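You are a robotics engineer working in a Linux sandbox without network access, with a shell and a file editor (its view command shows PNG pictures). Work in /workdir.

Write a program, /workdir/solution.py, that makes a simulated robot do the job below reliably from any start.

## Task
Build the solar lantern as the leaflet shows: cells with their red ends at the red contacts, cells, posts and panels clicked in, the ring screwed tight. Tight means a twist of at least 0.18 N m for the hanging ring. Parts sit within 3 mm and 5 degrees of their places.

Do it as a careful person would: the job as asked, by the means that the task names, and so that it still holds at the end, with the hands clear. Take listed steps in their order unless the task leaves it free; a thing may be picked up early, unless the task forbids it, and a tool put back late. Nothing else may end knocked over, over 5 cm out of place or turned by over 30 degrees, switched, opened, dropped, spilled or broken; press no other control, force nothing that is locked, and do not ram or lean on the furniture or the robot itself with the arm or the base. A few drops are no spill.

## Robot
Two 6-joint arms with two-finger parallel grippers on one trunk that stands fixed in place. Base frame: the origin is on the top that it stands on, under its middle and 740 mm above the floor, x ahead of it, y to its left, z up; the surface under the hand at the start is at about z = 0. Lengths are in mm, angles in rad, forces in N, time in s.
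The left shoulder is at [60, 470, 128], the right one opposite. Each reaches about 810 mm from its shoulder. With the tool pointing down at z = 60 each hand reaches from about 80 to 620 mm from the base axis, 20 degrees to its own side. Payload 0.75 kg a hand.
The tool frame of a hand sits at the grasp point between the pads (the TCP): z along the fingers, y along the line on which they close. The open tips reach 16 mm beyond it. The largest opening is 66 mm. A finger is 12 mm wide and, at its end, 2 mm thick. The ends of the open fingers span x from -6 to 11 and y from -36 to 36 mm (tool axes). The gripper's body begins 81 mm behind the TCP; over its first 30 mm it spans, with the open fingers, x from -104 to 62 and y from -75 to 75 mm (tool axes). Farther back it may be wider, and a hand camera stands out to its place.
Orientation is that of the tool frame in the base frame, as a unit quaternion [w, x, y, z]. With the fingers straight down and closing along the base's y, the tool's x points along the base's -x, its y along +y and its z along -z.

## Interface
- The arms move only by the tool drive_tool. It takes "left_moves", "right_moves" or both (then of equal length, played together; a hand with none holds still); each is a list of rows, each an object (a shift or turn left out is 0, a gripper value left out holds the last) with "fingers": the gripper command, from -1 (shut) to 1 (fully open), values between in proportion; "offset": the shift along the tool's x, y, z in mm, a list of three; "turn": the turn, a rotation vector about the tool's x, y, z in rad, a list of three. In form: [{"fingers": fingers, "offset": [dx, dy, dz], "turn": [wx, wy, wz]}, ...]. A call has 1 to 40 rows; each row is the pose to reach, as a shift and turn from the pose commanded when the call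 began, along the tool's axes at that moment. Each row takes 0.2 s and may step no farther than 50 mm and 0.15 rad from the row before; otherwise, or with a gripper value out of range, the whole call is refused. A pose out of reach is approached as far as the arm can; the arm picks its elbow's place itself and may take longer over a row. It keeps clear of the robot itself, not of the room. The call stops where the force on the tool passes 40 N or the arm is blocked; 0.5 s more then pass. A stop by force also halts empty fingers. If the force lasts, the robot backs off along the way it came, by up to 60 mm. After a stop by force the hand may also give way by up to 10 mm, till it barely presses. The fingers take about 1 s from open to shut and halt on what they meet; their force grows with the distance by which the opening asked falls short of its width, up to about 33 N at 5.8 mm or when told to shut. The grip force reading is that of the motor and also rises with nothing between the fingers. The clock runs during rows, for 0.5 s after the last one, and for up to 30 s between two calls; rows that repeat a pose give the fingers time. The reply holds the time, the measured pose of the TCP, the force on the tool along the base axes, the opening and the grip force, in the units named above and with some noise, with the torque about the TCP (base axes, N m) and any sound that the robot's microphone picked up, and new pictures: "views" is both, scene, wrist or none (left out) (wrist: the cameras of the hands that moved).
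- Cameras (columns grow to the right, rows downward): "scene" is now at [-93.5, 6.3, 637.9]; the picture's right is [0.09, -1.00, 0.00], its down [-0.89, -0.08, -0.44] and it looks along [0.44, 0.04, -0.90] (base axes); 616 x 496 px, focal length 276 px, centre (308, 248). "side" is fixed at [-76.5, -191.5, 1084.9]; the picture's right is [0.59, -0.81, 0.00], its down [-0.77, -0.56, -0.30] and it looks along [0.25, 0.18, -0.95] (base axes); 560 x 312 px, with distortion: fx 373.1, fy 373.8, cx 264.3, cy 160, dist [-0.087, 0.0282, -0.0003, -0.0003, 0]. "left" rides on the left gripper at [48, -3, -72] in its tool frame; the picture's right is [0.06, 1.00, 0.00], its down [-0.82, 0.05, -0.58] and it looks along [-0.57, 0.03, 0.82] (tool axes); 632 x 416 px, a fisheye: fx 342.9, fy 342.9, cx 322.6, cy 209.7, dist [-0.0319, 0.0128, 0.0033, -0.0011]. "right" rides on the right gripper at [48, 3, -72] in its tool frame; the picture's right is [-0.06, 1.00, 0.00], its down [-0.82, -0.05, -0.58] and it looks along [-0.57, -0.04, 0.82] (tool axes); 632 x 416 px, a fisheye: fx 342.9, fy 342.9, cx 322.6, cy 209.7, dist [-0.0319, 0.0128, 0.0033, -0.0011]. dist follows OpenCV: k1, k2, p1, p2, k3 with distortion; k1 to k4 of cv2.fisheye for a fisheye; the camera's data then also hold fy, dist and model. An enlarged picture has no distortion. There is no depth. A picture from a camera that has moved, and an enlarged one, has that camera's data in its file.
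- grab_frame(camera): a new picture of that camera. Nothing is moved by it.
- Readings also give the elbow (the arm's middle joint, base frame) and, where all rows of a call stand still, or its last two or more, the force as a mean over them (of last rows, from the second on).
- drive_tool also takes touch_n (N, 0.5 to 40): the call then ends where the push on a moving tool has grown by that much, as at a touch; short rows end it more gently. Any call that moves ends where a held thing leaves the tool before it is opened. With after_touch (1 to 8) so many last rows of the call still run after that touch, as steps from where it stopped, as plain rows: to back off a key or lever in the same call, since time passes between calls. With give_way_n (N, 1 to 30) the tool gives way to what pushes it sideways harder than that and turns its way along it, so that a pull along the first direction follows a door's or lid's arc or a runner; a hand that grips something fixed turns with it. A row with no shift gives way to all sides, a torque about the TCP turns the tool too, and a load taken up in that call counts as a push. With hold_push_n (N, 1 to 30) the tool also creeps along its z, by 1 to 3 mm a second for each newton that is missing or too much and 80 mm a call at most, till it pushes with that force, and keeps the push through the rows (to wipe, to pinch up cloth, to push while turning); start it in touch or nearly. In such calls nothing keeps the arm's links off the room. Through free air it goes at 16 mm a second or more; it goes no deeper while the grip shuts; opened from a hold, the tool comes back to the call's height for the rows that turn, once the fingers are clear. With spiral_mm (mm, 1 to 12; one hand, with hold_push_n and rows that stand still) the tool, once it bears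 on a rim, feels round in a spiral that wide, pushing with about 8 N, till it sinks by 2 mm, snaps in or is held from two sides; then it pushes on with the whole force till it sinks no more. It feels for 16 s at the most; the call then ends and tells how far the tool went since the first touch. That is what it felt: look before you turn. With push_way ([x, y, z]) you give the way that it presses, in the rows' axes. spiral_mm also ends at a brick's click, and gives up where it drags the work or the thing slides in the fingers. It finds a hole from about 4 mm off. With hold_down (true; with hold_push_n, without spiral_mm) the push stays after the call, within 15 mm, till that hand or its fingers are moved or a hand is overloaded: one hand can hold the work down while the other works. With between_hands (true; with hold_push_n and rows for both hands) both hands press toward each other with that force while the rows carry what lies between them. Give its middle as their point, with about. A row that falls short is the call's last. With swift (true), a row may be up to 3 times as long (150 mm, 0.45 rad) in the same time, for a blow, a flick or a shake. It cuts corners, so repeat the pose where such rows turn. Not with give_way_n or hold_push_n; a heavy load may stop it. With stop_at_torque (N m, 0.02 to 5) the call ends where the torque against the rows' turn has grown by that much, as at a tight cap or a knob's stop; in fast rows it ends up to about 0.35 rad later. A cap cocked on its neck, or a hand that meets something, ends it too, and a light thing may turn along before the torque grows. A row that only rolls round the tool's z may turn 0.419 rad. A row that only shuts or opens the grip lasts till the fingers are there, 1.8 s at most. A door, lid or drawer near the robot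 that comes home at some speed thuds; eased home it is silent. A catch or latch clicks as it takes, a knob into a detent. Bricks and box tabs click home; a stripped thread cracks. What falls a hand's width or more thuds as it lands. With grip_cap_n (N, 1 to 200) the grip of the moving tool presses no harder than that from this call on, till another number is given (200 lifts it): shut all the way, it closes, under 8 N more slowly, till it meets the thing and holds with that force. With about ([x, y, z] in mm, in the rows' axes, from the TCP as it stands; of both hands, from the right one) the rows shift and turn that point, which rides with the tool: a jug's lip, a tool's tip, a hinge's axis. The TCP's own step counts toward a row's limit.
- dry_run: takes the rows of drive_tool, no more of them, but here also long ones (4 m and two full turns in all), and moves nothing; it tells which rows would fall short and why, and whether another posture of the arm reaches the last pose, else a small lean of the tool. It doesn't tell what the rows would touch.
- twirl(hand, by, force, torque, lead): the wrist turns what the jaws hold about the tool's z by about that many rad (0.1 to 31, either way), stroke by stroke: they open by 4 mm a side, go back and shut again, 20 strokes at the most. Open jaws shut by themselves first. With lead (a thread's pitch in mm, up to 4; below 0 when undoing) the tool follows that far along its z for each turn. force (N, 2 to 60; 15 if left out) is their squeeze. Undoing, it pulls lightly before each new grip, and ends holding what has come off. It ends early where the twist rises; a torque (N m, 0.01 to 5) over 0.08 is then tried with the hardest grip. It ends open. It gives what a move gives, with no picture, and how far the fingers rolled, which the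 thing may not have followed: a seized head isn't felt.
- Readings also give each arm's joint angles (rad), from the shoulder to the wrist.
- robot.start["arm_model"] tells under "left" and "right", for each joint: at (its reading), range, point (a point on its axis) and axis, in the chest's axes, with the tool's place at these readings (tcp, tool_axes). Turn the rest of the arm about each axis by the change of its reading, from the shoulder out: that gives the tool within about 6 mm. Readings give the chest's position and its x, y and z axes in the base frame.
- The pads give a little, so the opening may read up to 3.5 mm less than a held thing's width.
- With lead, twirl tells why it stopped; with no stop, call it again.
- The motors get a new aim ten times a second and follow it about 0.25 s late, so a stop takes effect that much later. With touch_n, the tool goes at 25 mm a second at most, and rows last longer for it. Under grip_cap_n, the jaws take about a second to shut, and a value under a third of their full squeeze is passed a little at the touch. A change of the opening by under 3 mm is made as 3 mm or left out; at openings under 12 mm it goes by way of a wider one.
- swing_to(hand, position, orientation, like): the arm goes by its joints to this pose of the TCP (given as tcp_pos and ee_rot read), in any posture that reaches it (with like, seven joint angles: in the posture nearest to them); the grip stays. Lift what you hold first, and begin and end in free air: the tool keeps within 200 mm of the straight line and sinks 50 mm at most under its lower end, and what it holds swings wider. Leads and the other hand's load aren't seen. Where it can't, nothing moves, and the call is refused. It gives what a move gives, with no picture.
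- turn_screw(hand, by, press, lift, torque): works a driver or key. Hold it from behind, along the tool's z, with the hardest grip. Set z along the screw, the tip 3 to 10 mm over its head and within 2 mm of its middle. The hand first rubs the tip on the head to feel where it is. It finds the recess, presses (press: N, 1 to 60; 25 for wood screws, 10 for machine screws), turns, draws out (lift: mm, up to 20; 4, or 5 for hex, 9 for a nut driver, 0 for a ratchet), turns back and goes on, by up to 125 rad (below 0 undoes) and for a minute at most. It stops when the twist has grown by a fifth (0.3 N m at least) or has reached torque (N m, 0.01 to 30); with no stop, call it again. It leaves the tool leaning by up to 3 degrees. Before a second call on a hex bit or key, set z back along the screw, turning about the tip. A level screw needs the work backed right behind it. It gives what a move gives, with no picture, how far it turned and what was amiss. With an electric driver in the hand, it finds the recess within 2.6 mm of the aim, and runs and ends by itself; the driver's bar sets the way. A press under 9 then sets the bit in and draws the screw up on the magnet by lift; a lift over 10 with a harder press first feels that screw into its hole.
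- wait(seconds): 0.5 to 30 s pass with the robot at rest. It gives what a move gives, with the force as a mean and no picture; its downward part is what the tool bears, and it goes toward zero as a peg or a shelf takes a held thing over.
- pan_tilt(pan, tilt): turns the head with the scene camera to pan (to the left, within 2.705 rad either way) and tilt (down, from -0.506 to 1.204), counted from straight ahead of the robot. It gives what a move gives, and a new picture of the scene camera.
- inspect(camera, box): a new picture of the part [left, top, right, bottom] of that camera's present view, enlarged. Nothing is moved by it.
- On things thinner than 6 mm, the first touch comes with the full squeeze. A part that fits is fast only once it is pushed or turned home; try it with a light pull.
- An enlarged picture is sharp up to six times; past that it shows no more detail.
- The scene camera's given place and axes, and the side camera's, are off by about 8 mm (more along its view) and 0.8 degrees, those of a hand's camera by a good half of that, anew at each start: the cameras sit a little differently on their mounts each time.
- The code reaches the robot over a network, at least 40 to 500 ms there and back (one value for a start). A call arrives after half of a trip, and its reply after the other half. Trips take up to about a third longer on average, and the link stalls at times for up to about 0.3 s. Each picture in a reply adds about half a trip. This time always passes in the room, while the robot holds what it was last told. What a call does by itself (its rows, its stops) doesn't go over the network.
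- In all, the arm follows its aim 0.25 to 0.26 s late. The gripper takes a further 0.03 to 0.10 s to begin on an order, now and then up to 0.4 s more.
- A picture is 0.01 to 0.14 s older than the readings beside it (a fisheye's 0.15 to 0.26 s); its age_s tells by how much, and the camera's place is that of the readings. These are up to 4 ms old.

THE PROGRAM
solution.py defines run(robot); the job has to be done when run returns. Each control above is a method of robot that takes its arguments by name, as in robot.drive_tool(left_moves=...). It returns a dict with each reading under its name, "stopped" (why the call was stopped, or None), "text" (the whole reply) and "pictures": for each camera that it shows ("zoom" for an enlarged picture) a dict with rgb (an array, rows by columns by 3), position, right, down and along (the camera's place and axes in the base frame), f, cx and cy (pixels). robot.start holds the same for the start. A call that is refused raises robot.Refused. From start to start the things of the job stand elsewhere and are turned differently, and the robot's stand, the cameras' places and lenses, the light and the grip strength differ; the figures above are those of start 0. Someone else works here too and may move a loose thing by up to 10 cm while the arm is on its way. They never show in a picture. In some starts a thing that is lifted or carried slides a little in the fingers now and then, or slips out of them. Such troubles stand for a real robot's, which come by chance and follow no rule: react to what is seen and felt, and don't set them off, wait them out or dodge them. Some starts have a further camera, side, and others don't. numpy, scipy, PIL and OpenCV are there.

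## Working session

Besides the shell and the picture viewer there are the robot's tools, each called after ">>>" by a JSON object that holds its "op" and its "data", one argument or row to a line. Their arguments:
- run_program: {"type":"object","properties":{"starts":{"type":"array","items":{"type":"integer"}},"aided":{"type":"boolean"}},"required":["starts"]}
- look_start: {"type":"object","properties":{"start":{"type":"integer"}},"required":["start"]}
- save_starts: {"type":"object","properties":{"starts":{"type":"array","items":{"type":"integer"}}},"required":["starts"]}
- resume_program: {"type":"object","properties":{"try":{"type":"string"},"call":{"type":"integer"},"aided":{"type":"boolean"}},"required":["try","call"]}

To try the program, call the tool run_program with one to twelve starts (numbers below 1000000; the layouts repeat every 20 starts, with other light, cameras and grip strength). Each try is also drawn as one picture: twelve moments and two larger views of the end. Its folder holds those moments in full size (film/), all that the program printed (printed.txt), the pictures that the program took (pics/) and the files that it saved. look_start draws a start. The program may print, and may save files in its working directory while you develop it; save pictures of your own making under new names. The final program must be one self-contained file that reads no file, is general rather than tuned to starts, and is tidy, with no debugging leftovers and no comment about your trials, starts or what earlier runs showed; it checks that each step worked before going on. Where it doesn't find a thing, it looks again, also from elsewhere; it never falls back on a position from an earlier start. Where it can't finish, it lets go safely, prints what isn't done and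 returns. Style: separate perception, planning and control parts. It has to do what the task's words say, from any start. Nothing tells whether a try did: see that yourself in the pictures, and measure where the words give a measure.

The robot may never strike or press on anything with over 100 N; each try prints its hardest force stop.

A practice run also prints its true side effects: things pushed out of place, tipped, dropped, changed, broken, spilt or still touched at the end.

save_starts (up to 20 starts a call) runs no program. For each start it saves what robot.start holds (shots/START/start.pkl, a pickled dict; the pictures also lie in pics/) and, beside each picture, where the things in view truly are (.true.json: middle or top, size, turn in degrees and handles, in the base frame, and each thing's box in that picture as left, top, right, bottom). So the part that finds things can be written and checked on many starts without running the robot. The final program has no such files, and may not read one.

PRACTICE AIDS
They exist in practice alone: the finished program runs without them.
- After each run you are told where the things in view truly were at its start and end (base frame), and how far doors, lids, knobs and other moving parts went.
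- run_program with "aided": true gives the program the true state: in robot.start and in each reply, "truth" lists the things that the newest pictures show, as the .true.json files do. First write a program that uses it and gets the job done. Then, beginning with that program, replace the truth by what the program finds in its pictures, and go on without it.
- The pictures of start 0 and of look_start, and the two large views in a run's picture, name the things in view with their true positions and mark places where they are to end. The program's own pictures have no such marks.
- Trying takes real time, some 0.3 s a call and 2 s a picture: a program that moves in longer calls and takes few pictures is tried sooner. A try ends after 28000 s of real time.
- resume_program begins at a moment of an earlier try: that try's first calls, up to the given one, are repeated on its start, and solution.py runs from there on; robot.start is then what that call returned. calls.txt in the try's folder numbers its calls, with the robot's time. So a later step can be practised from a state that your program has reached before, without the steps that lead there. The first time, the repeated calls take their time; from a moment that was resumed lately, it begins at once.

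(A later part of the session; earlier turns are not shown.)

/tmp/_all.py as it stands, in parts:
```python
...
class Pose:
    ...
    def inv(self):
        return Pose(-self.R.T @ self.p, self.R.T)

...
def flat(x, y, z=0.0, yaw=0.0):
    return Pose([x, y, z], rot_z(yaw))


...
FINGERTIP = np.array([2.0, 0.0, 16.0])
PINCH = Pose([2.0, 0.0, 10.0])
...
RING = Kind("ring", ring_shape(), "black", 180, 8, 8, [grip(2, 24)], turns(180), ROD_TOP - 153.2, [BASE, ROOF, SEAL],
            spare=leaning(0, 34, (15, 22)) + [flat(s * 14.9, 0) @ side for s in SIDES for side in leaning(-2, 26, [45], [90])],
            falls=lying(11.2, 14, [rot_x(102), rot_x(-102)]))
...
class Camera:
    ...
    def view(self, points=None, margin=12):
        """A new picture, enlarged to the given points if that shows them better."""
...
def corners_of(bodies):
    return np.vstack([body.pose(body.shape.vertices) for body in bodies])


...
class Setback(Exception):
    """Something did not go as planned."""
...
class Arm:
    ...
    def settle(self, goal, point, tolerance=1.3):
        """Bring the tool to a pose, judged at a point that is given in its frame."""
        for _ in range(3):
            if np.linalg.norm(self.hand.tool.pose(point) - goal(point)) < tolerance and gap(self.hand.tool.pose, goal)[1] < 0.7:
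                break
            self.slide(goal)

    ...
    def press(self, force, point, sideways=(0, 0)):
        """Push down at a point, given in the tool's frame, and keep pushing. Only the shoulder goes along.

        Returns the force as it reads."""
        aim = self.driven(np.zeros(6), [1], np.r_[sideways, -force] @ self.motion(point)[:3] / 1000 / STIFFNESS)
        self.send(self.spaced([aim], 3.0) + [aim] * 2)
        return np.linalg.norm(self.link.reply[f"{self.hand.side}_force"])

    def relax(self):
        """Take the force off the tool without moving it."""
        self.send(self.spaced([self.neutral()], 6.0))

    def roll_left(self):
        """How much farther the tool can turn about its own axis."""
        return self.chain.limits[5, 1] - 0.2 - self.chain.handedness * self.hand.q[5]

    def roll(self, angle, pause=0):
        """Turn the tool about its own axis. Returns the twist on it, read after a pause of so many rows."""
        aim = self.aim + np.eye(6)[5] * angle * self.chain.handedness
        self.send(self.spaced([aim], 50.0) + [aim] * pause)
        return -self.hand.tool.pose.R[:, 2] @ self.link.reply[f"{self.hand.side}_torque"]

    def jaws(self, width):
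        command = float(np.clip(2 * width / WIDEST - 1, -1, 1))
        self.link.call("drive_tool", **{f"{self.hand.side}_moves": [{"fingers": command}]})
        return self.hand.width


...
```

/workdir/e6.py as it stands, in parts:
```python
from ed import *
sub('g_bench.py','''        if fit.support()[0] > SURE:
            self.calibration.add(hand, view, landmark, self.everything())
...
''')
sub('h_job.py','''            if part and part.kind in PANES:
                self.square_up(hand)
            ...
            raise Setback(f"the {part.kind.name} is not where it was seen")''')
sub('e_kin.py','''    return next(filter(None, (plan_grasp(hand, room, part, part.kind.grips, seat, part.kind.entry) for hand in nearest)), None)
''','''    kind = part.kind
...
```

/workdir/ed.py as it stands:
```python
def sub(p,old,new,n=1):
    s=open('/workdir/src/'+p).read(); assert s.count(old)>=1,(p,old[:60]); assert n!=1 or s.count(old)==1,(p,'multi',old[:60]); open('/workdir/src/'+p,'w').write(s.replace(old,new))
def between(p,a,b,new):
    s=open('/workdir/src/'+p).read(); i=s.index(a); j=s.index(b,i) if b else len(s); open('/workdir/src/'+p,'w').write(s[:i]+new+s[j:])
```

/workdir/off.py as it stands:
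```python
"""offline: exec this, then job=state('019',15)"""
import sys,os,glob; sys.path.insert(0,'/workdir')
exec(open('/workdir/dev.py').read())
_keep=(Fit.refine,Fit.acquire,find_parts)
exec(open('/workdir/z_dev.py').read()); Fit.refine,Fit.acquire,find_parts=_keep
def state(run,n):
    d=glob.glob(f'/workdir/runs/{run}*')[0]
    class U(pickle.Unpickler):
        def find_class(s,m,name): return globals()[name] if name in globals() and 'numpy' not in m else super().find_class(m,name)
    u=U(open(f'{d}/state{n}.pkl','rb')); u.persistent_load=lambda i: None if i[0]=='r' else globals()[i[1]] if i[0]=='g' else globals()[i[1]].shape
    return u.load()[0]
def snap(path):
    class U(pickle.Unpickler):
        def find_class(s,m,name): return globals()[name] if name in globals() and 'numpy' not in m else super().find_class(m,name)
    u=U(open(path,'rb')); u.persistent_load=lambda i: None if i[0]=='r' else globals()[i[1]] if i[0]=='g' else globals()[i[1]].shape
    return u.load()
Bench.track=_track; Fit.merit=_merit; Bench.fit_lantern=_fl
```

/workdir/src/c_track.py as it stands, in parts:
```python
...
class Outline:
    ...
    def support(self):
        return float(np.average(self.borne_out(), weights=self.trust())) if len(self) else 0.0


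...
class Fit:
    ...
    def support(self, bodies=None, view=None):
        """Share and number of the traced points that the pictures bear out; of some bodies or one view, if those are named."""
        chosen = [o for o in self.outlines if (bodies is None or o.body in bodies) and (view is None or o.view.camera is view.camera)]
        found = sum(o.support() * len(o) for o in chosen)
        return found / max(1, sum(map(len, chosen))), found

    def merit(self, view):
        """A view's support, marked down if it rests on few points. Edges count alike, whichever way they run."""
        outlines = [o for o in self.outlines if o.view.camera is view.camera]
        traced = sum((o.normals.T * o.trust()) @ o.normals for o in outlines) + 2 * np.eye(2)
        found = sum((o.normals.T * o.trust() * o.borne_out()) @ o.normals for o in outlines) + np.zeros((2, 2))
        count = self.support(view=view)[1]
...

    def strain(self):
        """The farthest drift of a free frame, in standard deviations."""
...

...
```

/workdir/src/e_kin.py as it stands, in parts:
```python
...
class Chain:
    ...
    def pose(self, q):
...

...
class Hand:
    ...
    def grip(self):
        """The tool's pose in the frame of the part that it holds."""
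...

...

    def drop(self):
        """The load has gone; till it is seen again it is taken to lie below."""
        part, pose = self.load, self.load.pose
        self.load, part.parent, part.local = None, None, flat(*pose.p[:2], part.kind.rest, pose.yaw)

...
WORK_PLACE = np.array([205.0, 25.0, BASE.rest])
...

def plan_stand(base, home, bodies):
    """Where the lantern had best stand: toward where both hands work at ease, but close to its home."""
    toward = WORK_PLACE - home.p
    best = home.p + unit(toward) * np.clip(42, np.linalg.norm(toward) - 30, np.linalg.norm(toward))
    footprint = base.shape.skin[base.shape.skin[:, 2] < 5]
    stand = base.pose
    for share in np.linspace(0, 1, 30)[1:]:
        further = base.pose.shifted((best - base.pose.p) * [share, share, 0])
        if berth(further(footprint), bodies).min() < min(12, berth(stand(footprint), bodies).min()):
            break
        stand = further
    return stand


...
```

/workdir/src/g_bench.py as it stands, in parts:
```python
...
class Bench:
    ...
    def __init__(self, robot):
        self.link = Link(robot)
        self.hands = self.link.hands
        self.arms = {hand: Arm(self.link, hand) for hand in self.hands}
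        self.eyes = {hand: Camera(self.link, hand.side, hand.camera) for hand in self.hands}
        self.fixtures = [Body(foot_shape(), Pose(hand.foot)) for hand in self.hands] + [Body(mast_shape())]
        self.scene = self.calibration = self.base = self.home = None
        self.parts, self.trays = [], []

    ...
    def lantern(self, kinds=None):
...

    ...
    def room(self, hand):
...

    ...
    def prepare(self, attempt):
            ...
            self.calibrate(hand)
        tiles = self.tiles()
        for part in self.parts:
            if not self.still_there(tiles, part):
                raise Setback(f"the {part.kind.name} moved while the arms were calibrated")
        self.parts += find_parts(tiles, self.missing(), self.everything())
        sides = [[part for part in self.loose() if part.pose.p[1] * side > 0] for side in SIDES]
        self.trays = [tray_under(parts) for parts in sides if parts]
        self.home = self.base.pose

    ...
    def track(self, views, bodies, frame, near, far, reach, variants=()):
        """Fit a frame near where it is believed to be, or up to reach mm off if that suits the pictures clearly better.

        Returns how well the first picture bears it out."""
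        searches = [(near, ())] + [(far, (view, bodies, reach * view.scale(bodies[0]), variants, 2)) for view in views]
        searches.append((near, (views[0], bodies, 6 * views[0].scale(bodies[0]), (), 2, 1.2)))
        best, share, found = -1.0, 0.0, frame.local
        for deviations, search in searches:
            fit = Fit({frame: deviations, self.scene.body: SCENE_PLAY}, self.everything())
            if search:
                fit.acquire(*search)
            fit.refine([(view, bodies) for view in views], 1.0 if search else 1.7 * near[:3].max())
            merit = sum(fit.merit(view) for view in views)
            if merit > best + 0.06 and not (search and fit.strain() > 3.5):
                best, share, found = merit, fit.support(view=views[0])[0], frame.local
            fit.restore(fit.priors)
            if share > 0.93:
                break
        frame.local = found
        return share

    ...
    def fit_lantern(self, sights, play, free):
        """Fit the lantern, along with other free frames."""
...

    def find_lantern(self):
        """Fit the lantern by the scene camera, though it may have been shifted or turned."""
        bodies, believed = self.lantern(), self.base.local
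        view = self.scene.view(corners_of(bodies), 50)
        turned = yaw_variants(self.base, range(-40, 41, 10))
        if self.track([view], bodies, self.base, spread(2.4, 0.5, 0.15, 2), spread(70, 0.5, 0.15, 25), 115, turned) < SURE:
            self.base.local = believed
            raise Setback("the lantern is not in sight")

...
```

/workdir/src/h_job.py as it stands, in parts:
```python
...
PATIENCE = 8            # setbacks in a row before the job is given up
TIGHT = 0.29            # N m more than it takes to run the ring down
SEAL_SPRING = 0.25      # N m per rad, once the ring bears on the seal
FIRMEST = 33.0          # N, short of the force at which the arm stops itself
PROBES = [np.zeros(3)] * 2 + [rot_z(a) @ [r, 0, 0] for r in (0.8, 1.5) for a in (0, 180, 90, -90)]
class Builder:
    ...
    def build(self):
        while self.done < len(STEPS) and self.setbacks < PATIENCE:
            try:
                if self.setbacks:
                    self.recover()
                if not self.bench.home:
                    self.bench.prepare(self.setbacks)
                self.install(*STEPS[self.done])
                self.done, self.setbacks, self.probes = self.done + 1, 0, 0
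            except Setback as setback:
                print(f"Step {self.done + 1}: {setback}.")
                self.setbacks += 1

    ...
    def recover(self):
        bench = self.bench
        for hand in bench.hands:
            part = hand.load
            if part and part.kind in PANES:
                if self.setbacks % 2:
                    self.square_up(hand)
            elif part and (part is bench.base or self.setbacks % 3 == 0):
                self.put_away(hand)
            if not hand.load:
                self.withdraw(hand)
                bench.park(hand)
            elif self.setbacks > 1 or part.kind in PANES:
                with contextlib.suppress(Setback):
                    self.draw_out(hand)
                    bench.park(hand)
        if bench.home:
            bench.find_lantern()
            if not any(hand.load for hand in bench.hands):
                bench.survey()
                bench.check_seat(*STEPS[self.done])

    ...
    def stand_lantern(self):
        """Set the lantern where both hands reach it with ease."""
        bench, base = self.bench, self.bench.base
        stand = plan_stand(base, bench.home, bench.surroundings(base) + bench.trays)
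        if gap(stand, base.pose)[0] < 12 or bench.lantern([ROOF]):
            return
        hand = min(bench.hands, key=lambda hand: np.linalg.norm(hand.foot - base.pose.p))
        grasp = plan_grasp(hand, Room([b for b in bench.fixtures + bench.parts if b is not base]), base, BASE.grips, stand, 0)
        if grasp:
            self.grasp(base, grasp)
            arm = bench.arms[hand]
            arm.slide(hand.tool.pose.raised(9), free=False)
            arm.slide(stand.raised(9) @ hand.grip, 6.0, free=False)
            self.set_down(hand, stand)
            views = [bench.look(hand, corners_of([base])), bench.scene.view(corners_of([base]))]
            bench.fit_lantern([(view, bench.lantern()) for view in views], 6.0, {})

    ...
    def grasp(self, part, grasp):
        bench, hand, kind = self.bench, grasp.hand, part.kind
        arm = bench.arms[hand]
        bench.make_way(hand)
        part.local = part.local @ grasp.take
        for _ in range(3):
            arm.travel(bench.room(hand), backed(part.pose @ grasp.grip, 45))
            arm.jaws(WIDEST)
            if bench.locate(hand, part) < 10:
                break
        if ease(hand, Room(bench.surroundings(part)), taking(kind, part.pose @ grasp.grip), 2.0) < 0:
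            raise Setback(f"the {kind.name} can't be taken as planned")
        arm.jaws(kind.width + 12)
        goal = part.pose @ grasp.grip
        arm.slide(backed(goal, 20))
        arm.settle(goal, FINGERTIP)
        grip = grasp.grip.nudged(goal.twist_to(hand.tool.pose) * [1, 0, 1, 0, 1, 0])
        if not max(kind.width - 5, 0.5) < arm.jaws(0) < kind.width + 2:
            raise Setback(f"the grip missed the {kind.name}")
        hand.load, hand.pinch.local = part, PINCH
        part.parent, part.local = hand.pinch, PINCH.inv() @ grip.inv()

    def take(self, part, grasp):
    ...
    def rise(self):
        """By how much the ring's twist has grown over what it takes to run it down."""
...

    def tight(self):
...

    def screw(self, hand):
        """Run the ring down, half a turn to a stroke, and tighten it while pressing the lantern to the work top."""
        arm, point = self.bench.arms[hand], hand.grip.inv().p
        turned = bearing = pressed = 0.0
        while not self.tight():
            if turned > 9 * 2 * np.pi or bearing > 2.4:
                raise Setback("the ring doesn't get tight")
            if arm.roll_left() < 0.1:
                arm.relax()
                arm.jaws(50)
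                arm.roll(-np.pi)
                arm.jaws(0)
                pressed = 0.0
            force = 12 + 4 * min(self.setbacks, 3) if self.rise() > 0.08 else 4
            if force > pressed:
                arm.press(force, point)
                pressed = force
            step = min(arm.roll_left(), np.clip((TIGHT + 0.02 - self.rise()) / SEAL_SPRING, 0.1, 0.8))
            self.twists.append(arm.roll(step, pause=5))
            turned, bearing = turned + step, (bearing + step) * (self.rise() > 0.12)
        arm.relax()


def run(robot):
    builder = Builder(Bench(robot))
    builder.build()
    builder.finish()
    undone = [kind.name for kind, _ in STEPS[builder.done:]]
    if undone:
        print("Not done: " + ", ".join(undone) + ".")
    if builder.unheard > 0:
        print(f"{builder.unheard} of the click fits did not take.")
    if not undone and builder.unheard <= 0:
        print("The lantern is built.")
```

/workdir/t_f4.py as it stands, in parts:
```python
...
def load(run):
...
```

```bash
cd /workdir && cp -r src src_bak_039 && cat > /tmp/e1.py <<'EOF'
from ed import *
between('h_job.py','    def screw(self, hand):','def run(robot):','''    def screw(self, hand):
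        """Run the ring down, half a turn to a stroke, and tighten it while pressing the lantern to the work top."""
        arm, start = self.bench.arms[hand], hand.load.pose.p[2]
        turned = bearing = pressed = 0.0
        while not self.tight():
            if turned > 9 * 2 * np.pi or bearing > 2.4:
                raise Setback("the ring doesn't get tight")
            if arm.roll_left() < 0.1:
                self.wind_back(hand, start - PITCH * turned / (2 * np.pi))
                pressed = 0.0
            force, step = (12 + 4 * min(self.setbacks, 3), 0.3) if self.rise() > 0.08 else (4, 0.8)
            if force > pressed:
                arm.press(force, hand.grip.inv().p)
                pressed = force
            step = min(step, arm.roll_left())
            self.twists.append(arm.roll(step, pause=5))
            turned, bearing = turned + step, (bearing + step) * (self.rise() > 0.12)
        arm.relax()
        self.bench.find_lantern()

    def wind_back(self, hand, height):
        """Open, turn back by half a turn, and take the ring again, upright over the lantern's axis."""
        bench, arm, ring = self.bench, self.bench.arms[hand], hand.load
        arm.relax()
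        arm.jaws(50)
        arm.roll(-np.pi)
        bench.follow_lantern()
        place = flat(*bench.base.pose.p[:2], height, ring.pose.yaw)
        hand.hold(ring, RING.grips[0])
        arm.settle(place @ hand.grip, FINGERTIP)
        arm.jaws(0)


''')
sub('h_job.py','''SEAL_SPRING = 0.25      # N m per rad, once the ring bears on the seal
''','''PITCH = 1.0             # mm a turn
''')
sub('h_job.py','TIGHT = 0.29 ','TIGHT = 0.28 ')
sub('h_job.py','''        hand.load, hand.pinch.local = part, PINCH
        part.parent, part.local = hand.pinch, PINCH.inv() @ grip.inv()
''','''        hand.hold(part, grip)
''')
sub('e_kin.py','''    def drop(self):''','''    def hold(self, part, grip):
        self.load, self.pinch.local = part, PINCH
        part.parent, part.local = self.pinch, PINCH.inv() @ grip.inv()

    def drop(self):''')
sub('g_bench.py','''    def find_lantern(self):''','''    def follow_lantern(self):
        """Fit the lantern by the scene camera, if it has crept by no more than a few millimetres."""
        bodies = self.lantern()
        with contextlib.suppress(Setback):
            self.fit_lantern([(self.scene.view(corners_of(bodies), 20), bodies)], 4.0, {})

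    def find_lantern(self):''')
# stand
between('e_kin.py','def plan_stand(','    footprint = ','''def plan_stand(base, bodies):
    """Where the lantern had best stand: as near to where both hands work at ease as there is room."""
''')
sub('e_kin.py','(best - base.pose.p) * [share, share, 0]','(WORK_PLACE - base.pose.p) * [share, share, 0]')
sub('h_job.py','plan_stand(base, bench.home, ','plan_stand(base, ')
sub('h_job.py','if not self.bench.home:','if not self.bench.ready:')
sub('h_job.py','if bench.home:','if bench.ready:')
sub('g_bench.py','''        self.scene = self.calibration = self.base = self.home = None
        self.parts, self.trays = [], []''','''        self.scene = self.calibration = self.base = None
        self.parts, self.trays, self.ready = [], [], False''')
sub('g_bench.py','self.home = self.base.pose','self.ready = True')
# track strain
sub('g_bench.py','''            merit = sum(fit.merit(view) for view in views)
            if merit > best + 0.06 and not (search and fit.strain() > 3.5):
                best, share, found = merit, fit.support(view=views[0])[0], frame.local
''','''            merit, support = sum(fit.merit(view) for view in views), fit.support(view=views[0])[0]
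            if merit > best + 0.06 and not (search and fit.strain() > (8 if support > 0.9 > 2 * share else 3.5)):
                best, share, found = merit, support, frame.local
''')
EOF
python3 /tmp/e1.py; grep -n "home" src/*.py *.py | grep -v "^solution" | head -20; cat t_col.py; sed -n 1,400p src/c_track.py
```

```text
src/h_job.py:223:            raise Setback(f"the {kind.name} doesn't go home")
src/h_job.py:305:                self.press_home(hand, hand.grip.inv().p, part.kind.click)
src/h_job.py:314:    def press_home(self, hand, point, hardest):
src/h_job.py:352:                    self.press_home(hand, FINGERTIP, part.kind.click)
e1.py:86:sub(K,"""    best = home.p + unit(toward) * min(np.linalg.norm(toward), 42)
e1.py:87:""","""    best = home.p + unit(toward) * np.clip(42, np.linalg.norm(toward) - 30, np.linalg.norm(toward))
e5.py:26:                self.press_home(hand, hand.grip.inv().p, part.kind.click, self.clicks_due() + 1)
e5.py:28:                self.press_home(hand, hand.grip.inv().p, part.kind.click)
e5.py:30:between('h_job.py','    def press_home(','    def secure(','''    def press_home(self, hand, point, hardest):
e5.py:43:                self.press_home(hand, FINGERTIP, part.kind.click, bench.link.clicks + 1)
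e5.py:46:                    self.press_home(hand, FINGERTIP, part.kind.click)
t_ly.py:8:        others=[p for p in parts+fix if p is not part]; room=Room(others); home=part.pose
t_ly.py:12:                xy=home.p[:2]+(base.pose.p[:2]-home.p[:2])*rng.uniform(0,.8)+rng.normal(0,30,2)
exec(open('/workdir/off.py').read())
import collections
D=collections.defaultdict(list)
files=sorted(glob.glob('runs/03[89]*/k/*_sight.pkl'))
for f in files[::2]:
    bench,sights,play,free=snap(f)[:4]
    others=bench.everything()
    for v,bs in sights:
        g=np.stack(np.meshgrid(np.arange(4,v.width-4,9),np.arange(4,v.height-4,9)),-1).reshape(-1,2)
        rs=[cast(others,v.camera.pose.p,v.rays(g+d)) for d in ([0,0],[9,0],[-9,0],[0,9],[0,-9])]
        ok=np.all([np.abs(r[1]-rs[0][1]).max(1)<0.02 for r in rs],0)
        seen=tone(v.colours(g)[:,0]); want=rs[0][1]
        for name,p in PAINTS.items():
            t=tone(np.array(p[:3],float)); m=ok&(rs[0][2]==p[3])&(np.abs(want-t).max(1)<0.02)
            if m.sum()>12: D[name,'scene' if v.camera is bench.scene.body else 'hand'].append(np.median(seen[m]-want[m],0))
for k in sorted(D):
    a=np.array(D[k]); print(k,len(a),'p5',np.percentile(a,5,0),'p50',np.percentile(a,50,0),'p95',np.percentile(a,95,0))


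# ---------------------------------------------------------------- perception: fitting shapes to pictures

OPPONENT = np.array([[1 / 3, 1 / 3, 1 / 3], [1.3, -1.3, 0], [-0.65, -0.65, 1.3]]).T
SLIDE = 26


def tone(rgb):
    """Log brightness and two log colour ratios."""
    return np.log(np.maximum(rgb, 0) + 25.0) @ OPPONENT


class View:
    """A picture and the frame of the camera that took it."""

    def __init__(self, picture, camera):
        self.camera = camera
        self.rgb = np.asarray(picture["rgb"], np.float32)
        self.height, self.width = self.rgb.shape[:2]
        self.f = float(picture["f"])
        self.centre = np.array([picture["cx"], picture["cy"]]) - 0.5
        self.dist = np.array(picture["dist"]) if picture.get("model") == "fisheye" else None
        self.smooth = cv2.GaussianBlur(self.rgb, (0, 0), 0.7)
        self.halved, self.gradients = None, {}

    def coarser(self, level):
        """The same view at 1 / 2 ** level of its size."""
        if level == 0:
            return self
        if self.halved is None:
            half = self.halved = copy.copy(self)
            half.smooth = cv2.pyrDown(self.smooth)
            half.height, half.width = half.smooth.shape[:2]
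            half.f, half.centre, half.gradients = self.f / 2, self.centre / 2, {}
        return self.halved.coarser(level - 1)

    def slopes(self, scale):
        """The gradients of the three tones in the picture shrunk by scale, with a blank border."""
        if scale not in self.gradients:
            small = cv2.resize(self.smooth, None, fx=1 / scale, fy=1 / scale, interpolation=cv2.INTER_AREA)
            tones = cv2.GaussianBlur(tone(small).astype(np.float32), (0, 0), 0.8)
            slopes = np.dstack([cv2.Sobel(tones, cv2.CV_32F, *order) / 3 for order in ((1, 0), (0, 1))])
            self.gradients[scale] = np.pad(slopes, ((SLIDE, SLIDE + 2), (SLIDE, SLIDE + 2), (0, 0)))
        return self.gradients[scale]

    def project(self, points):
        return self.project_local(self.camera.pose.inv()(np.atleast_2d(points)))

    def project_local(self, points):
        if self.dist is None:
            return points[:, :2] / np.maximum(points[:, 2:], 1.0) * self.f + self.centre
        off_axis = np.hypot(points[:, 0], points[:, 1]) + 1e-9
        angle = np.arctan2(off_axis, points[:, 2])
        bent = angle * np.polyval(np.r_[self.dist[::-1], 1], np.minimum(angle, 1.4) ** 2)
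        return points[:, :2] * (bent / off_axis * self.f)[:, None] + self.centre

    def rays(self, pixels):
        xy = (np.atleast_2d(pixels) - self.centre) / self.f
        if self.dist is None:
            return unit(np.c_[xy, np.ones(len(xy))]) @ self.camera.pose.R.T
        bent = np.hypot(xy[:, 0], xy[:, 1]) + 1e-9
        angle = bent
        for _ in range(6):
            angle = bent / np.polyval(np.r_[self.dist[::-1], 1], angle ** 2)
        return np.c_[xy * (np.sin(angle) / bent)[:, None], np.cos(angle)] @ self.camera.pose.R.T

    def on_level(self, pixels, z):
        """Where the rays through these pixels meet the level z."""
        rays, eye = self.rays(pixels), self.camera.pose.p
        return eye + rays * ((z - eye[2]) / rays[:, 2:])

    def scale(self, body):
        """Pixels to the millimetre, at a body."""
        return self.f / np.linalg.norm(body.centre - self.camera.pose.p)

    def inside(self, pixels, margin=0):
        return ((pixels >= margin) & (pixels < [self.width - 1 - margin, self.height - 1 - margin])).all(-1)

    def colours(self, pixels):
        grid = np.asarray(pixels, np.float32).reshape(len(pixels), -1, 2)
        return cv2.remap(self.smooth, grid, None, cv2.INTER_LINEAR, borderMode=cv2.BORDER_REPLICATE)


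def cast(bodies, eye, rays):
    """What each ray meets first: its distance, expected tone, the tone's spread and the body."""
    on_table = -rays[:, 2:] * (600 + eye[2]) > eye[2]
    paint = np.where(on_table, PAINTS["table"], PAINTS["room"]).astype(float)
    depth, upward, met = np.full(len(rays), np.inf), np.ones(len(rays)), np.full(len(rays), -1)
    for index, body in enumerate(bodies):
        pose = body.pose
        reach, normal, solid = body.shape.cast(pose.inv()(eye), rays @ pose.R)
        first = reach < depth
        if first.any():
            depth[first], met[first] = reach[first], index
            upward[first] = normal[first] @ pose.R[2]
            paint[first] = np.array([PAINTS[s.paint] for s in body.shape.solids])[solid[first]]
    shade = 0.66 + 0.34 * np.maximum(upward, -0.3)
    return depth, tone(paint[:, :3] * shade[:, None]), paint[:, 3], met


class Outline:
    """Points on the edges of one body that a view should show, with the contrast expected there."""

    def __init__(self, view, body, others, spacing=5.0):
        self.view, self.body = view, body
        shape, pose, eye = body.shape, body.pose, view.camera.pose.p
        facing = shape.normals @ pose.inv()(eye) > shape.offsets
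        one, two = facing[shape.edges[:, 2]], facing[shape.edges[:, 3]]
        edges = shape.edges[np.where(shape.edges[:, 4], one != two, one | two)]
        corners = view.project(pose(shape.vertices))
        lengths = np.minimum(np.linalg.norm(corners[edges[:, 0]] - corners[edges[:, 1]], axis=1), 900)
        ends = np.cumsum(np.r_[0, lengths])
        marks = np.arange(spacing / 2, ends[-1], spacing)
        index = np.searchsorted(ends, marks, side="right") - 1
        self.ends, self.share = edges[index, :2], ((marks - ends[index]) / lengths[index])[:, None]
        start, finish = shape.vertices[self.ends[:, 0]], shape.vertices[self.ends[:, 1]]
        self.points = start + (finish - start) * self.share
        self.pixels = view.project(pose(self.points))
        along = unit(view.project(pose(self.points + 0.1 * unit(finish - start))) - self.pixels)
        self.normals = along[:, ::-1] * [1, -1]
        world = pose(self.points)
        self.keep(view.inside(self.pixels, 4) & (view.camera.pose.inv()(world)[:, 2] > 10) & (world[:, 2] > shape.rack))

        bodies = [body] + [b for b in others if b is not body]
        sight = pose(self.points) - eye
        self.depth = np.linalg.norm(sight, axis=1)
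        self.keep(cast(bodies, eye, unit(sight))[0] > self.depth - 0.7)
        sides = [cast(bodies, eye, view.rays(self.pixels + self.normals * step)) for step in (-1.2, 1.2)]
        self.tones = np.stack([side[1] for side in sides], 1)
        self.spread = np.stack([side[2] for side in sides], 1)
        self.contrast = self.tones[:, 1] - self.tones[:, 0]
        clear = np.linalg.norm(self.contrast, axis=1) > 0.09
        clear |= (self.spread.max(1) > 1.5) & (sides[0][3] != sides[1][3])
        for depth, _, _, met in sides:
            clear &= (met == 0) | (depth > self.depth - 4)
        self.keep(clear)

    def __len__(self):
        return len(self.points)

    def keep(self, mask):
        for name, value in list(vars(self).items()):
            if isinstance(value, np.ndarray):
                setattr(self, name, value[mask])

    def search(self, reach):
        """Find the likeliest edges of the picture across each point, up to reach pixels away."""
        steps = np.arange(-reach - 3, reach + 4)
        line = self.pixels[:, None] + self.normals[:, None] * steps[:, None]
        along = (self.normals[:, ::-1] * [1, -1])[:, None]
        profile = sum(self.view.colours(line + along * shift) for shift in (-1.5, 0, 1.5)) / 3
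        steep = np.linalg.norm((profile[:, 2:] - profile[:, :-2]) @ OPPONENT, axis=2)
        left, middle, right = steep[:, 1:-3], steep[:, 2:-2], steep[:, 3:-1]
        offsets = steps[3:-3] + 0.5 * (right - left) / np.maximum(2 * middle - left - right, 1e-3)
        tones = tone(profile)
        before, after = tones[:, 1:-5], tones[:, 5:-1]
        change = after - before
        size = np.linalg.norm(change, axis=2)
        wanted = np.linalg.norm(self.contrast, axis=1)[:, None]
        agree = (change * unit(self.contrast)[:, None]).sum(2) / (size + 1e-9)
        unsure = (self.spread.max(1) > 1.5)[:, None] & (wanted < 0.45)
        agree = np.where(unsure, np.maximum(np.abs(agree), 0.7), agree)
        worth = np.clip((agree - 0.3) / 0.55, 0, 1) * np.clip(size / (0.05 + 0.25 * wanted), 0, 1) ** 2
        for side, seen in enumerate((before, after)):
            miss = (seen - self.tones[:, side, None]) / (self.spread[:, side, None, None] * [0.55, 0.65, 0.6])
            worth = worth / (1 + (miss ** 2).sum(2) ** 2 / 4)
        worth *= (middle > left) & (middle >= right) & (middle > 2.5) & self.view.inside(line[:, 3:-3], 2)
        best = np.argsort(-worth, axis=1)[:, :4]
        self.worth = np.take_along_axis(worth, best, 1)
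        self.offsets = np.take_along_axis(offsets, best, 1)

    def match(self, sigma):
        """How far each point lies from its edge, and how much that counts."""
        moved = ((self.view.project(self.body.pose(self.points)) - self.pixels) * self.normals).sum(1)
        miss = self.offsets - moved[:, None]
        weight = self.worth * np.exp(-0.5 * (miss / sigma) ** 2)
        total = weight.sum(1)
        return (weight * miss).sum(1) / (total + 1e-12), total / (total + 0.15)

    def jacobian(self, nodes, normals=None):
        """Pixels across the edge for each twist of each free frame."""
        normals = self.normals if normals is None else normals
        world = self.body.pose(self.points)
        here = self.view.project(world)
        slope = np.stack([((self.view.project(world + 0.05 * axis) - here) * normals).sum(1) / 0.05
                          for axis in np.eye(3)], 1)
        carriers, holders = self.body.chain(), self.view.camera.chain()
        J = np.zeros((len(world), 6 * len(nodes)))
        for i, node in enumerate(nodes):
            sign = (node in carriers) - (node in holders)
            if sign:
                pose = node.pose
                J[:, 6 * i:6 * i + 6] = sign * np.c_[slope @ pose.R, np.cross(world - pose.p, slope) @ pose.R]
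        return J

    def noise(self):
        """Pixel error of one point, widened since neighbours err together."""
        return 2.5 * np.hypot(0.4, 0.1 * self.view.f / self.depth)

    def trust(self):
        """Bold edges count more than faint creases."""
        return np.clip(np.linalg.norm(self.contrast, axis=1) / 0.5, 0.3, 1.3)

    def borne_out(self):
        """Which of the points lie on a fitting edge."""
        return self.match(np.hypot(1.0, 0.3 * self.view.f / self.depth)[:, None])[1] > 0.5

    def support(self):
        return float(np.average(self.borne_out(), weights=self.trust())) if len(self) else 0.0


def spread(xy=0.0, z=0.0, lean=0.0, yaw=0.0):
    """Standard deviations (mm, degrees) of a frame along and about its own axes."""
    return np.r_[np.ones(2) * xy, z, np.radians(np.r_[np.ones(2) * lean, yaw])] + 1e-5


class Fit:
    """Moves free frames so that the shapes' edges fall on the pictures' edges."""

    def __init__(self, free, others):
        self.nodes = list(free)
        self.others = others
        self.priors = [node.local for node in self.nodes]
        self.stiffness = 1 / np.concatenate([free[node] for node in self.nodes]) ** 2
        self.outlines = []
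        self.covariance = np.diag(1 / self.stiffness)

    def state(self):
        return [node.local for node in self.nodes]

    def restore(self, state):
        for node, local in zip(self.nodes, state):
            node.local = local

    def drift(self):
        return np.concatenate([prior.twist_to(node.local) for prior, node in zip(self.priors, self.nodes)])

    def step(self, rows):
        H, g = np.diag(self.stiffness), -self.stiffness * self.drift()
        for J, miss, weight in rows:
            H += J.T @ (J * weight[:, None])
            g += J.T @ (miss * weight)
        self.covariance = np.linalg.inv(H)
        for node, twist in zip(self.nodes, (self.covariance @ g).reshape(-1, 6)):
            node.local = node.local.nudged(twist)

    def trace(self, sights, spacing):
        outlines = [Outline(view, body, self.others, spacing) for view, bodies in sights for body in bodies]
        return [outline for outline in outlines if len(outline)]

    def refine(self, sights, play=1.0, finest=True):
        """sights pairs each view with the bodies to fit in it; play is how far off they may be, in mm."""
        passes = [play / 2 ** i for i in range(8) if i == 0 or play / 2 ** i > 0.45]
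        for error in passes[:None if finest else 3]:
            self.outlines, reaches = [], []
            for view, bodies in sights:
                for body in bodies:
                    pixels = error * view.scale(body)
                    level = int(np.clip(np.ceil(np.log2(pixels / 6)), 0, 3))
                    for outline in self.trace([(view.coarser(level), [body])], 3.0 if level else 4.5):
                        reaches.append(int(np.clip(1.5 * pixels / 2 ** level + 1, 3, 14)))
                        outline.search(reaches[-1])
                        self.outlines.append(outline)
            jacobians = [outline.jacobian(self.nodes) for outline in self.outlines]
            for share in np.linspace(1, 0, 7):
                rows = []
                for outline, J, reach in zip(self.outlines, jacobians, reaches):
                    sigma = 0.9 * (reach / 1.8) ** share
                    miss, weight = outline.match(sigma)
                    rows.append((J, miss, weight * outline.trust() / (outline.noise() ** 2 + sigma ** 2)))
                self.step(rows)
        return self

    def support(self, bodies=None, view=None):
        """Share and number of the traced points that the pictures bear out; of some bodies or one view, if those are named."""
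        chosen = [o for o in self.outlines if (bodies is None or o.body in bodies) and (view is None or o.view.camera is view.camera)]
        found = sum(o.support() * len(o) for o in chosen)
        return found / max(1, sum(map(len, chosen))), found

    def merit(self, view):
        """A view's support, marked down if it rests on few points. Edges count alike, whichever way they run."""
        outlines = [o for o in self.outlines if o.view.camera is view.camera]
        traced = sum((o.normals.T * o.trust()) @ o.normals for o in outlines) + 2 * np.eye(2)
        found = sum((o.normals.T * o.trust() * o.borne_out()) @ o.normals for o in outlines) + np.zeros((2, 2))
        count = self.support(view=view)[1]
        return np.trace(np.linalg.solve(traced, found)) / 2 * count / (count + 40)

    def strain(self):
        """The farthest drift of a free frame, in standard deviations."""
        return np.abs(self.drift() * np.sqrt(self.stiffness)).max()

    def shifts(self, view, bodies, reach, count):
        """Slide the bodies' outline over the picture: its best shifts and their scores."""
        scale = max(1.0, reach / SLIDE)
        outlines = self.trace([(view, bodies)], 2.5 * scale + 2)
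        if sum(map(len, outlines)) < 8:
            return outlines, []
        r = int(reach / scale + 1e-6)
        slopes = view.slopes(scale)[SLIDE - r:, SLIDE - r:]
        score = np.zeros((2 * r + 1, 2 * r + 1), np.float32)
        for o in outlines:
            wanted = np.linalg.norm(o.contrast, axis=1)
            filters = (o.normals[:, :, None] * unit(o.contrast)[:, None]).reshape(-1, 6).astype(np.float32)
            for (u, v), mix, size in zip(np.round((o.pixels + 0.5) / scale - 0.5).astype(int), filters, wanted):
                window = slopes[v:v + 2 * r + 1, u:u + 2 * r + 1]
                score += np.clip(window @ mix / (0.04 + 0.35 * size), -0.2, 1) * min(1.0, 0.3 + size)
        score /= sum(map(len, outlines)) + 10
        rows, columns = np.nonzero(score == cv2.dilate(score, np.ones((5, 5), np.uint8)))
        best = np.argsort(-score[rows, columns])[:count]
        return outlines, [(score[rows[i], columns[i]], (np.array([columns[i], rows[i]]) - r) * scale) for i in best]

    def follow(self, outlines, shift):
        """Move the free frames so that the outlines shift by so many pixels."""
        count = sum(map(len, outlines))
        for _ in range(3):
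            rows = []
            for o in outlines:
                miss = o.pixels + shift - o.view.project(o.body.pose(o.points))
                for axis in range(2):
                    J = o.jacobian(self.nodes, np.tile(np.eye(2)[axis], (len(o), 1)))
                    rows.append((J, miss[:, axis], np.full(len(o), 1.0 / count)))
            self.step(rows)

    def acquire(self, view, bodies, reach, variants=(), tries=3, play=5.0):
        """Search widely. Each variant is a frame and a twist to try on it first."""
        start, found = self.state(), []
        for node, twist in [(self.nodes[0], np.zeros(6))] + list(variants):
            self.restore(start)
            node.local = node.local.nudged(twist)
            outlines, peaks = self.shifts(view, bodies, reach, 2)
            found += [(score, shift, outlines, self.state()) for score, shift in peaks]
        best, priors = (-1, start), self.priors
        for _, shift, outlines, state in sorted(found, key=lambda entry: -entry[0])[:tries]:
            self.restore(state)
            self.priors = state
            self.follow(outlines, shift)
            self.priors = priors
            self.refine([(view, bodies)], play, finest=False)
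            share, count = self.support()
            merit = share * np.sqrt(count) * np.exp(-0.01 * (self.stiffness * self.drift() ** 2).sum())
            if merit > best[0]:
                best = merit, self.state()
        self.restore(best[1])
        return self.refine([(view, bodies)])


def edge_evidence(view, points, sign):
    """For each point of a line that leads out of a thing, how likely it lies on an edge that no bolder edge comes before.

    With a sign, only edges count at which the picture gets brighter (1) or darker (-1)."""
    pixels = view.project(points)
    along = unit(np.gradient(pixels, axis=0))
    aside = along[:, None, ::-1] * [1, -1] * np.array([-1.0, 0, 1])[:, None]
    before, after = (tone(view.colours((pixels + along * step)[:, None] + aside).mean(1)) for step in (-1.5, 1.5))
    boldness = np.linalg.norm(after - before, axis=1) * view.inside(pixels, 3)
    size = sign * (after - before)[:, 0] * view.inside(pixels, 3) if sign else boldness
    peaks = np.flatnonzero((size == maximum_filter1d(size, 13)) & (size > 0.012))
    passed = np.maximum.accumulate(boldness)[np.maximum(peaks - 15, 0)]
    worth = 5 * size[peaks] / (size[peaks] + 0.03) / (1 + (passed / 0.2) ** 4)
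    return (worth - 0.5 * ((np.arange(len(size))[:, None] - peaks) / 4) ** 2).max(1, initial=0)


def match_ends(view, pane, frame):
    """Seen edge-on, a pane shows little but its ends and a bright bevel.

    Shifts and swings the frame that carries it, within the pane's plane, till these lie on edges of the picture."""
    half, blunt = np.sign(pane.pose.inv()(view.camera.pose.p)[0]) * (pane.shape.vertices[:, 0].max() - np.array([0, 0.75]))
    marks = frame.pose.inv()(pane.pose([[half, 0, 3], [half, 0, 80], [blunt, 0, 83], [-blunt, 0, 83]]))
    # Places in the plane are complex numbers: the frame's z, and its x.
    places, eye = marks @ [1j, 0, 1], frame.pose.inv()(view.camera.pose.p) @ [1j, 0, 1]
    onward = np.sign(np.angle((places[3] - eye) / (places[1] - eye)))
    grid = np.arange(-12, 12, 0.25), np.arange(-8, 16, 0.5), np.arange(-0.3, 0.3, 0.004)
    x, z, swing = np.meshgrid(*grid, indexing="ij", sparse=True)
    score = -1.2 * sum(np.log1p(value ** 2 / 2) for value in (x / 3, z / 1, swing / 0.012))
    for mark, place, sign, outward in zip(marks, places, (0, -1, 1, 0), onward * np.array([-1, -1, -1, 1])):
        angles = np.arange(-0.25, 0.25, 0.0007)
        line = eye + (place - eye) * np.exp(1j * outward * angles)
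        evidence = edge_evidence(view, frame.pose(np.c_[line.imag, np.full(len(line), mark[1]), line.real]), sign)
        moved = place * np.exp(1j * swing) + z + 1j * x
        score = score + np.interp(outward * np.angle((moved - eye) / (place - eye)), angles, evidence, 0, 0)
    x, z, swing = (values[i] for values, i in zip(grid, np.unravel_index(score.argmax(), score.shape)))
    frame.local = frame.local.nudged([x, 0, z, 0, swing, 0])
```

```bash
cd /workdir && time python3 t_col.py; cat t_find.py
```

```text
('black', 'hand') 24 p5 [-0.54 -0.06 -0.03] p50 [-0.16 -0.    0.02] p95 [1.17 0.   0.07]
('black', 'scene') 106 p5 [ 0.02 -0.   -0.02] p50 [ 0.18  0.   -0.01] p95 [0.34 0.02 0.01]
('green', 'hand') 21 p5 [-0.34  0.04  0.02] p50 [-0.08  0.59  0.03] p95 [0.15 0.79 0.06]
('green', 'scene') 23 p5 [-0.38 -0.03 -0.  ] p50 [-0.32  0.23  0.01] p95 [-0.27  0.41  0.04]
('grey', 'hand') 16 p5 [-0.7   0.   -0.03] p50 [-0.29  0.01  0.  ] p95 [0.01 0.03 0.04]
('groove', 'hand') 15 p5 [-0.08 -0.01 -0.  ] p50 [ 0.1 -0.  -0. ] p95 [0.15 0.   0.  ]
('hole', 'hand') 39 p5 [-1.04 -0.51 -1.96] p50 [-0.66 -0.15 -0.07] p95 [0.08 0.14 0.03]
('mirror', 'hand') 30 p5 [-1.2  -0.01 -0.01] p50 [-0.32 -0.    0.02] p95 [-0.03  0.01  0.04]
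('mirror', 'scene') 35 p5 [-0.51 -0.01 -0.01] p50 [-0.01 -0.   -0.01] p95 [0.08 0.01 0.01]
('red', 'hand') 19 p5 [-0.49 -1.33 -0.17] p50 [-0.19 -0.16  0.05] p95 [0.02 0.06 0.28]
('room', 'hand') 7 p5 [-0.46 -0.   -0.28] p50 [-0.22  0.02 -0.04] p95 [0.34 0.17 0.01]
('solar', 'hand') 13 p5 [-0.13 -0.08 -0.16] p50 [ 0.02 -0.07 -0.12] p95 [ 0.45 -0.06 -0.1 ]
('solar', 'scene') 13 p5 [-0.03 -0.04 -0.11] p50 [ 0.09 -0.02 -0.09] p95 [ 0.12 -0.   -0.06]
('table', 'hand') 106 p5 [-0.19  0.   -0.06] p50 [ 0.02  0.03 -0.04] p95 [0.18 0.04 0.01]
('table', 'scene') 115 p5 [ 0.01  0.03 -0.06] p50 [ 0.08  0.03 -0.05] p95 [ 0.14  0.04 -0.05]
('teal', 'hand') 20 p5 [-0.55  0.27 -0.31] p50 [-0.03  0.43 -0.21] p95 [ 0.13  0.55 -0.13]
('white', 'hand') 68 p5 [-0.95 -0.01 -0.04] p50 [-0.1   0.    0.01] p95 [0.05 0.01 0.02]
('white', 'scene') 66 p5 [-0.29 -0.02 -0.01] p50 [0.   0.   0.01] p95 [0.07 0.02 0.02]
('yellow', 'hand') 43 p5 [-0.31 -0.06  0.2 ] p50 [0.16 0.01 0.62] p95 [0.38 0.03 1.2 ]
('yellow', 'scene') 39 p5 [-0.2  -0.13 -0.35] p50 [0.08 0.   0.31] p95 [0.26 0.04 0.7 ]
exec(open('/workdir/dev.py').read())
NAMES={BASE:'lantern base',DECK:'lantern deck',ROOF:'lantern roof',COLUMN:'led column',CONE:'mirror cone',SEAL:'red seal',CELL:'lantern cell',POST:'corner post',WIDE_PANE:'wide frosted pane',NARROW_PANE:'narrow frosted pane',RING:'ring',PANEL:'panel'}
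ims=[]
for st in map(int,sys.argv[1:]):
    d=pickle.load(open(f'runs/008_start{st}/tiles.pkl','rb')); T=d['truth']; T=T['things'] if isinstance(T,dict) else T
    T=T+[dict(name='ring',centre=[75,-330,0],yaw=-90),dict(name='panel',centre=[22,-192,0],yaw=-90),dict(name='panel',centre=[22,-308,0],yaw=-90)]
    cam=Body(local=camera_pose(d['whole'])); v=View(d['whole'],cam)
    g=TABLE_GREY/np.median(v.colours(v.project(np.vstack([circle(r,0) for r in(80,95,110)])+[200,0,0]))[:,0],axis=0)
    views=[View(dict(p,rgb=p['rgb']*g),cam) for p in d['tiles']]
    print('start',st,g); fixed=[Body(foot_shape(),flat(60,y)) for y in(470,-470)]+[Body(mast_shape(),flat(22,0))]
    t=time.time(); parts=find_parts(views,[BASE,DECK,ROOF],fixed,12); print([round(p.match,2) for p in parts],time.time()-t)
    tp=[Part(k,flat(*x['centre'][:2],k.rest,x['yaw'])) for k in (BASE,DECK,ROOF,CELL) for x in T if x['name']==NAMES[k]]
    f=Fit({cam:spread(8,14,1,1)},tp).acquire(views[0],tp[1:3],40); f.refine([(v,tp) for v in views],12); parts=tp[:3]
    w=View(dict(d['whole'],rgb=d['whole']['rgb']*g),cam)
    t=time.time(); L=find_parts([w],[LEAFLET],fixed+parts,4); print('leaflet',[(round(p.match,2),p.pose.p,p.pose.yaw) for p in L],time.time()-t)
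    kinds=[k for k,_ in STEPS if k not in (DECK,ROOF)]
    t=time.time(); F=find_parts(views,kinds,fixed+parts+L); out=[]
    for p in F:
        x=min([x for x in T if x['name']==NAMES[p.kind]],key=lambda x:np.hypot(*(p.pose.p[:2]-x['centre'][:2])))
        out.append(f"{p.kind.name[:6]} {p.match:.2f}:{np.hypot(*(p.pose.p[:2]-x['centre'][:2])):.0f}/{wrap(p.pose.yaw-x['yaw'],p.kind.period or 1):.0f}")
    print(len(F),'of',len(kinds),f'{time.time()-t:.0f}s',', '.join(out))
    ims+=[draw(w,F+L+fixed,F+L+fixed+parts)]
sheet(ims[:4],cols=2)
real	0m33.513s
user	1m5.667s
sys	0m0.339s
```

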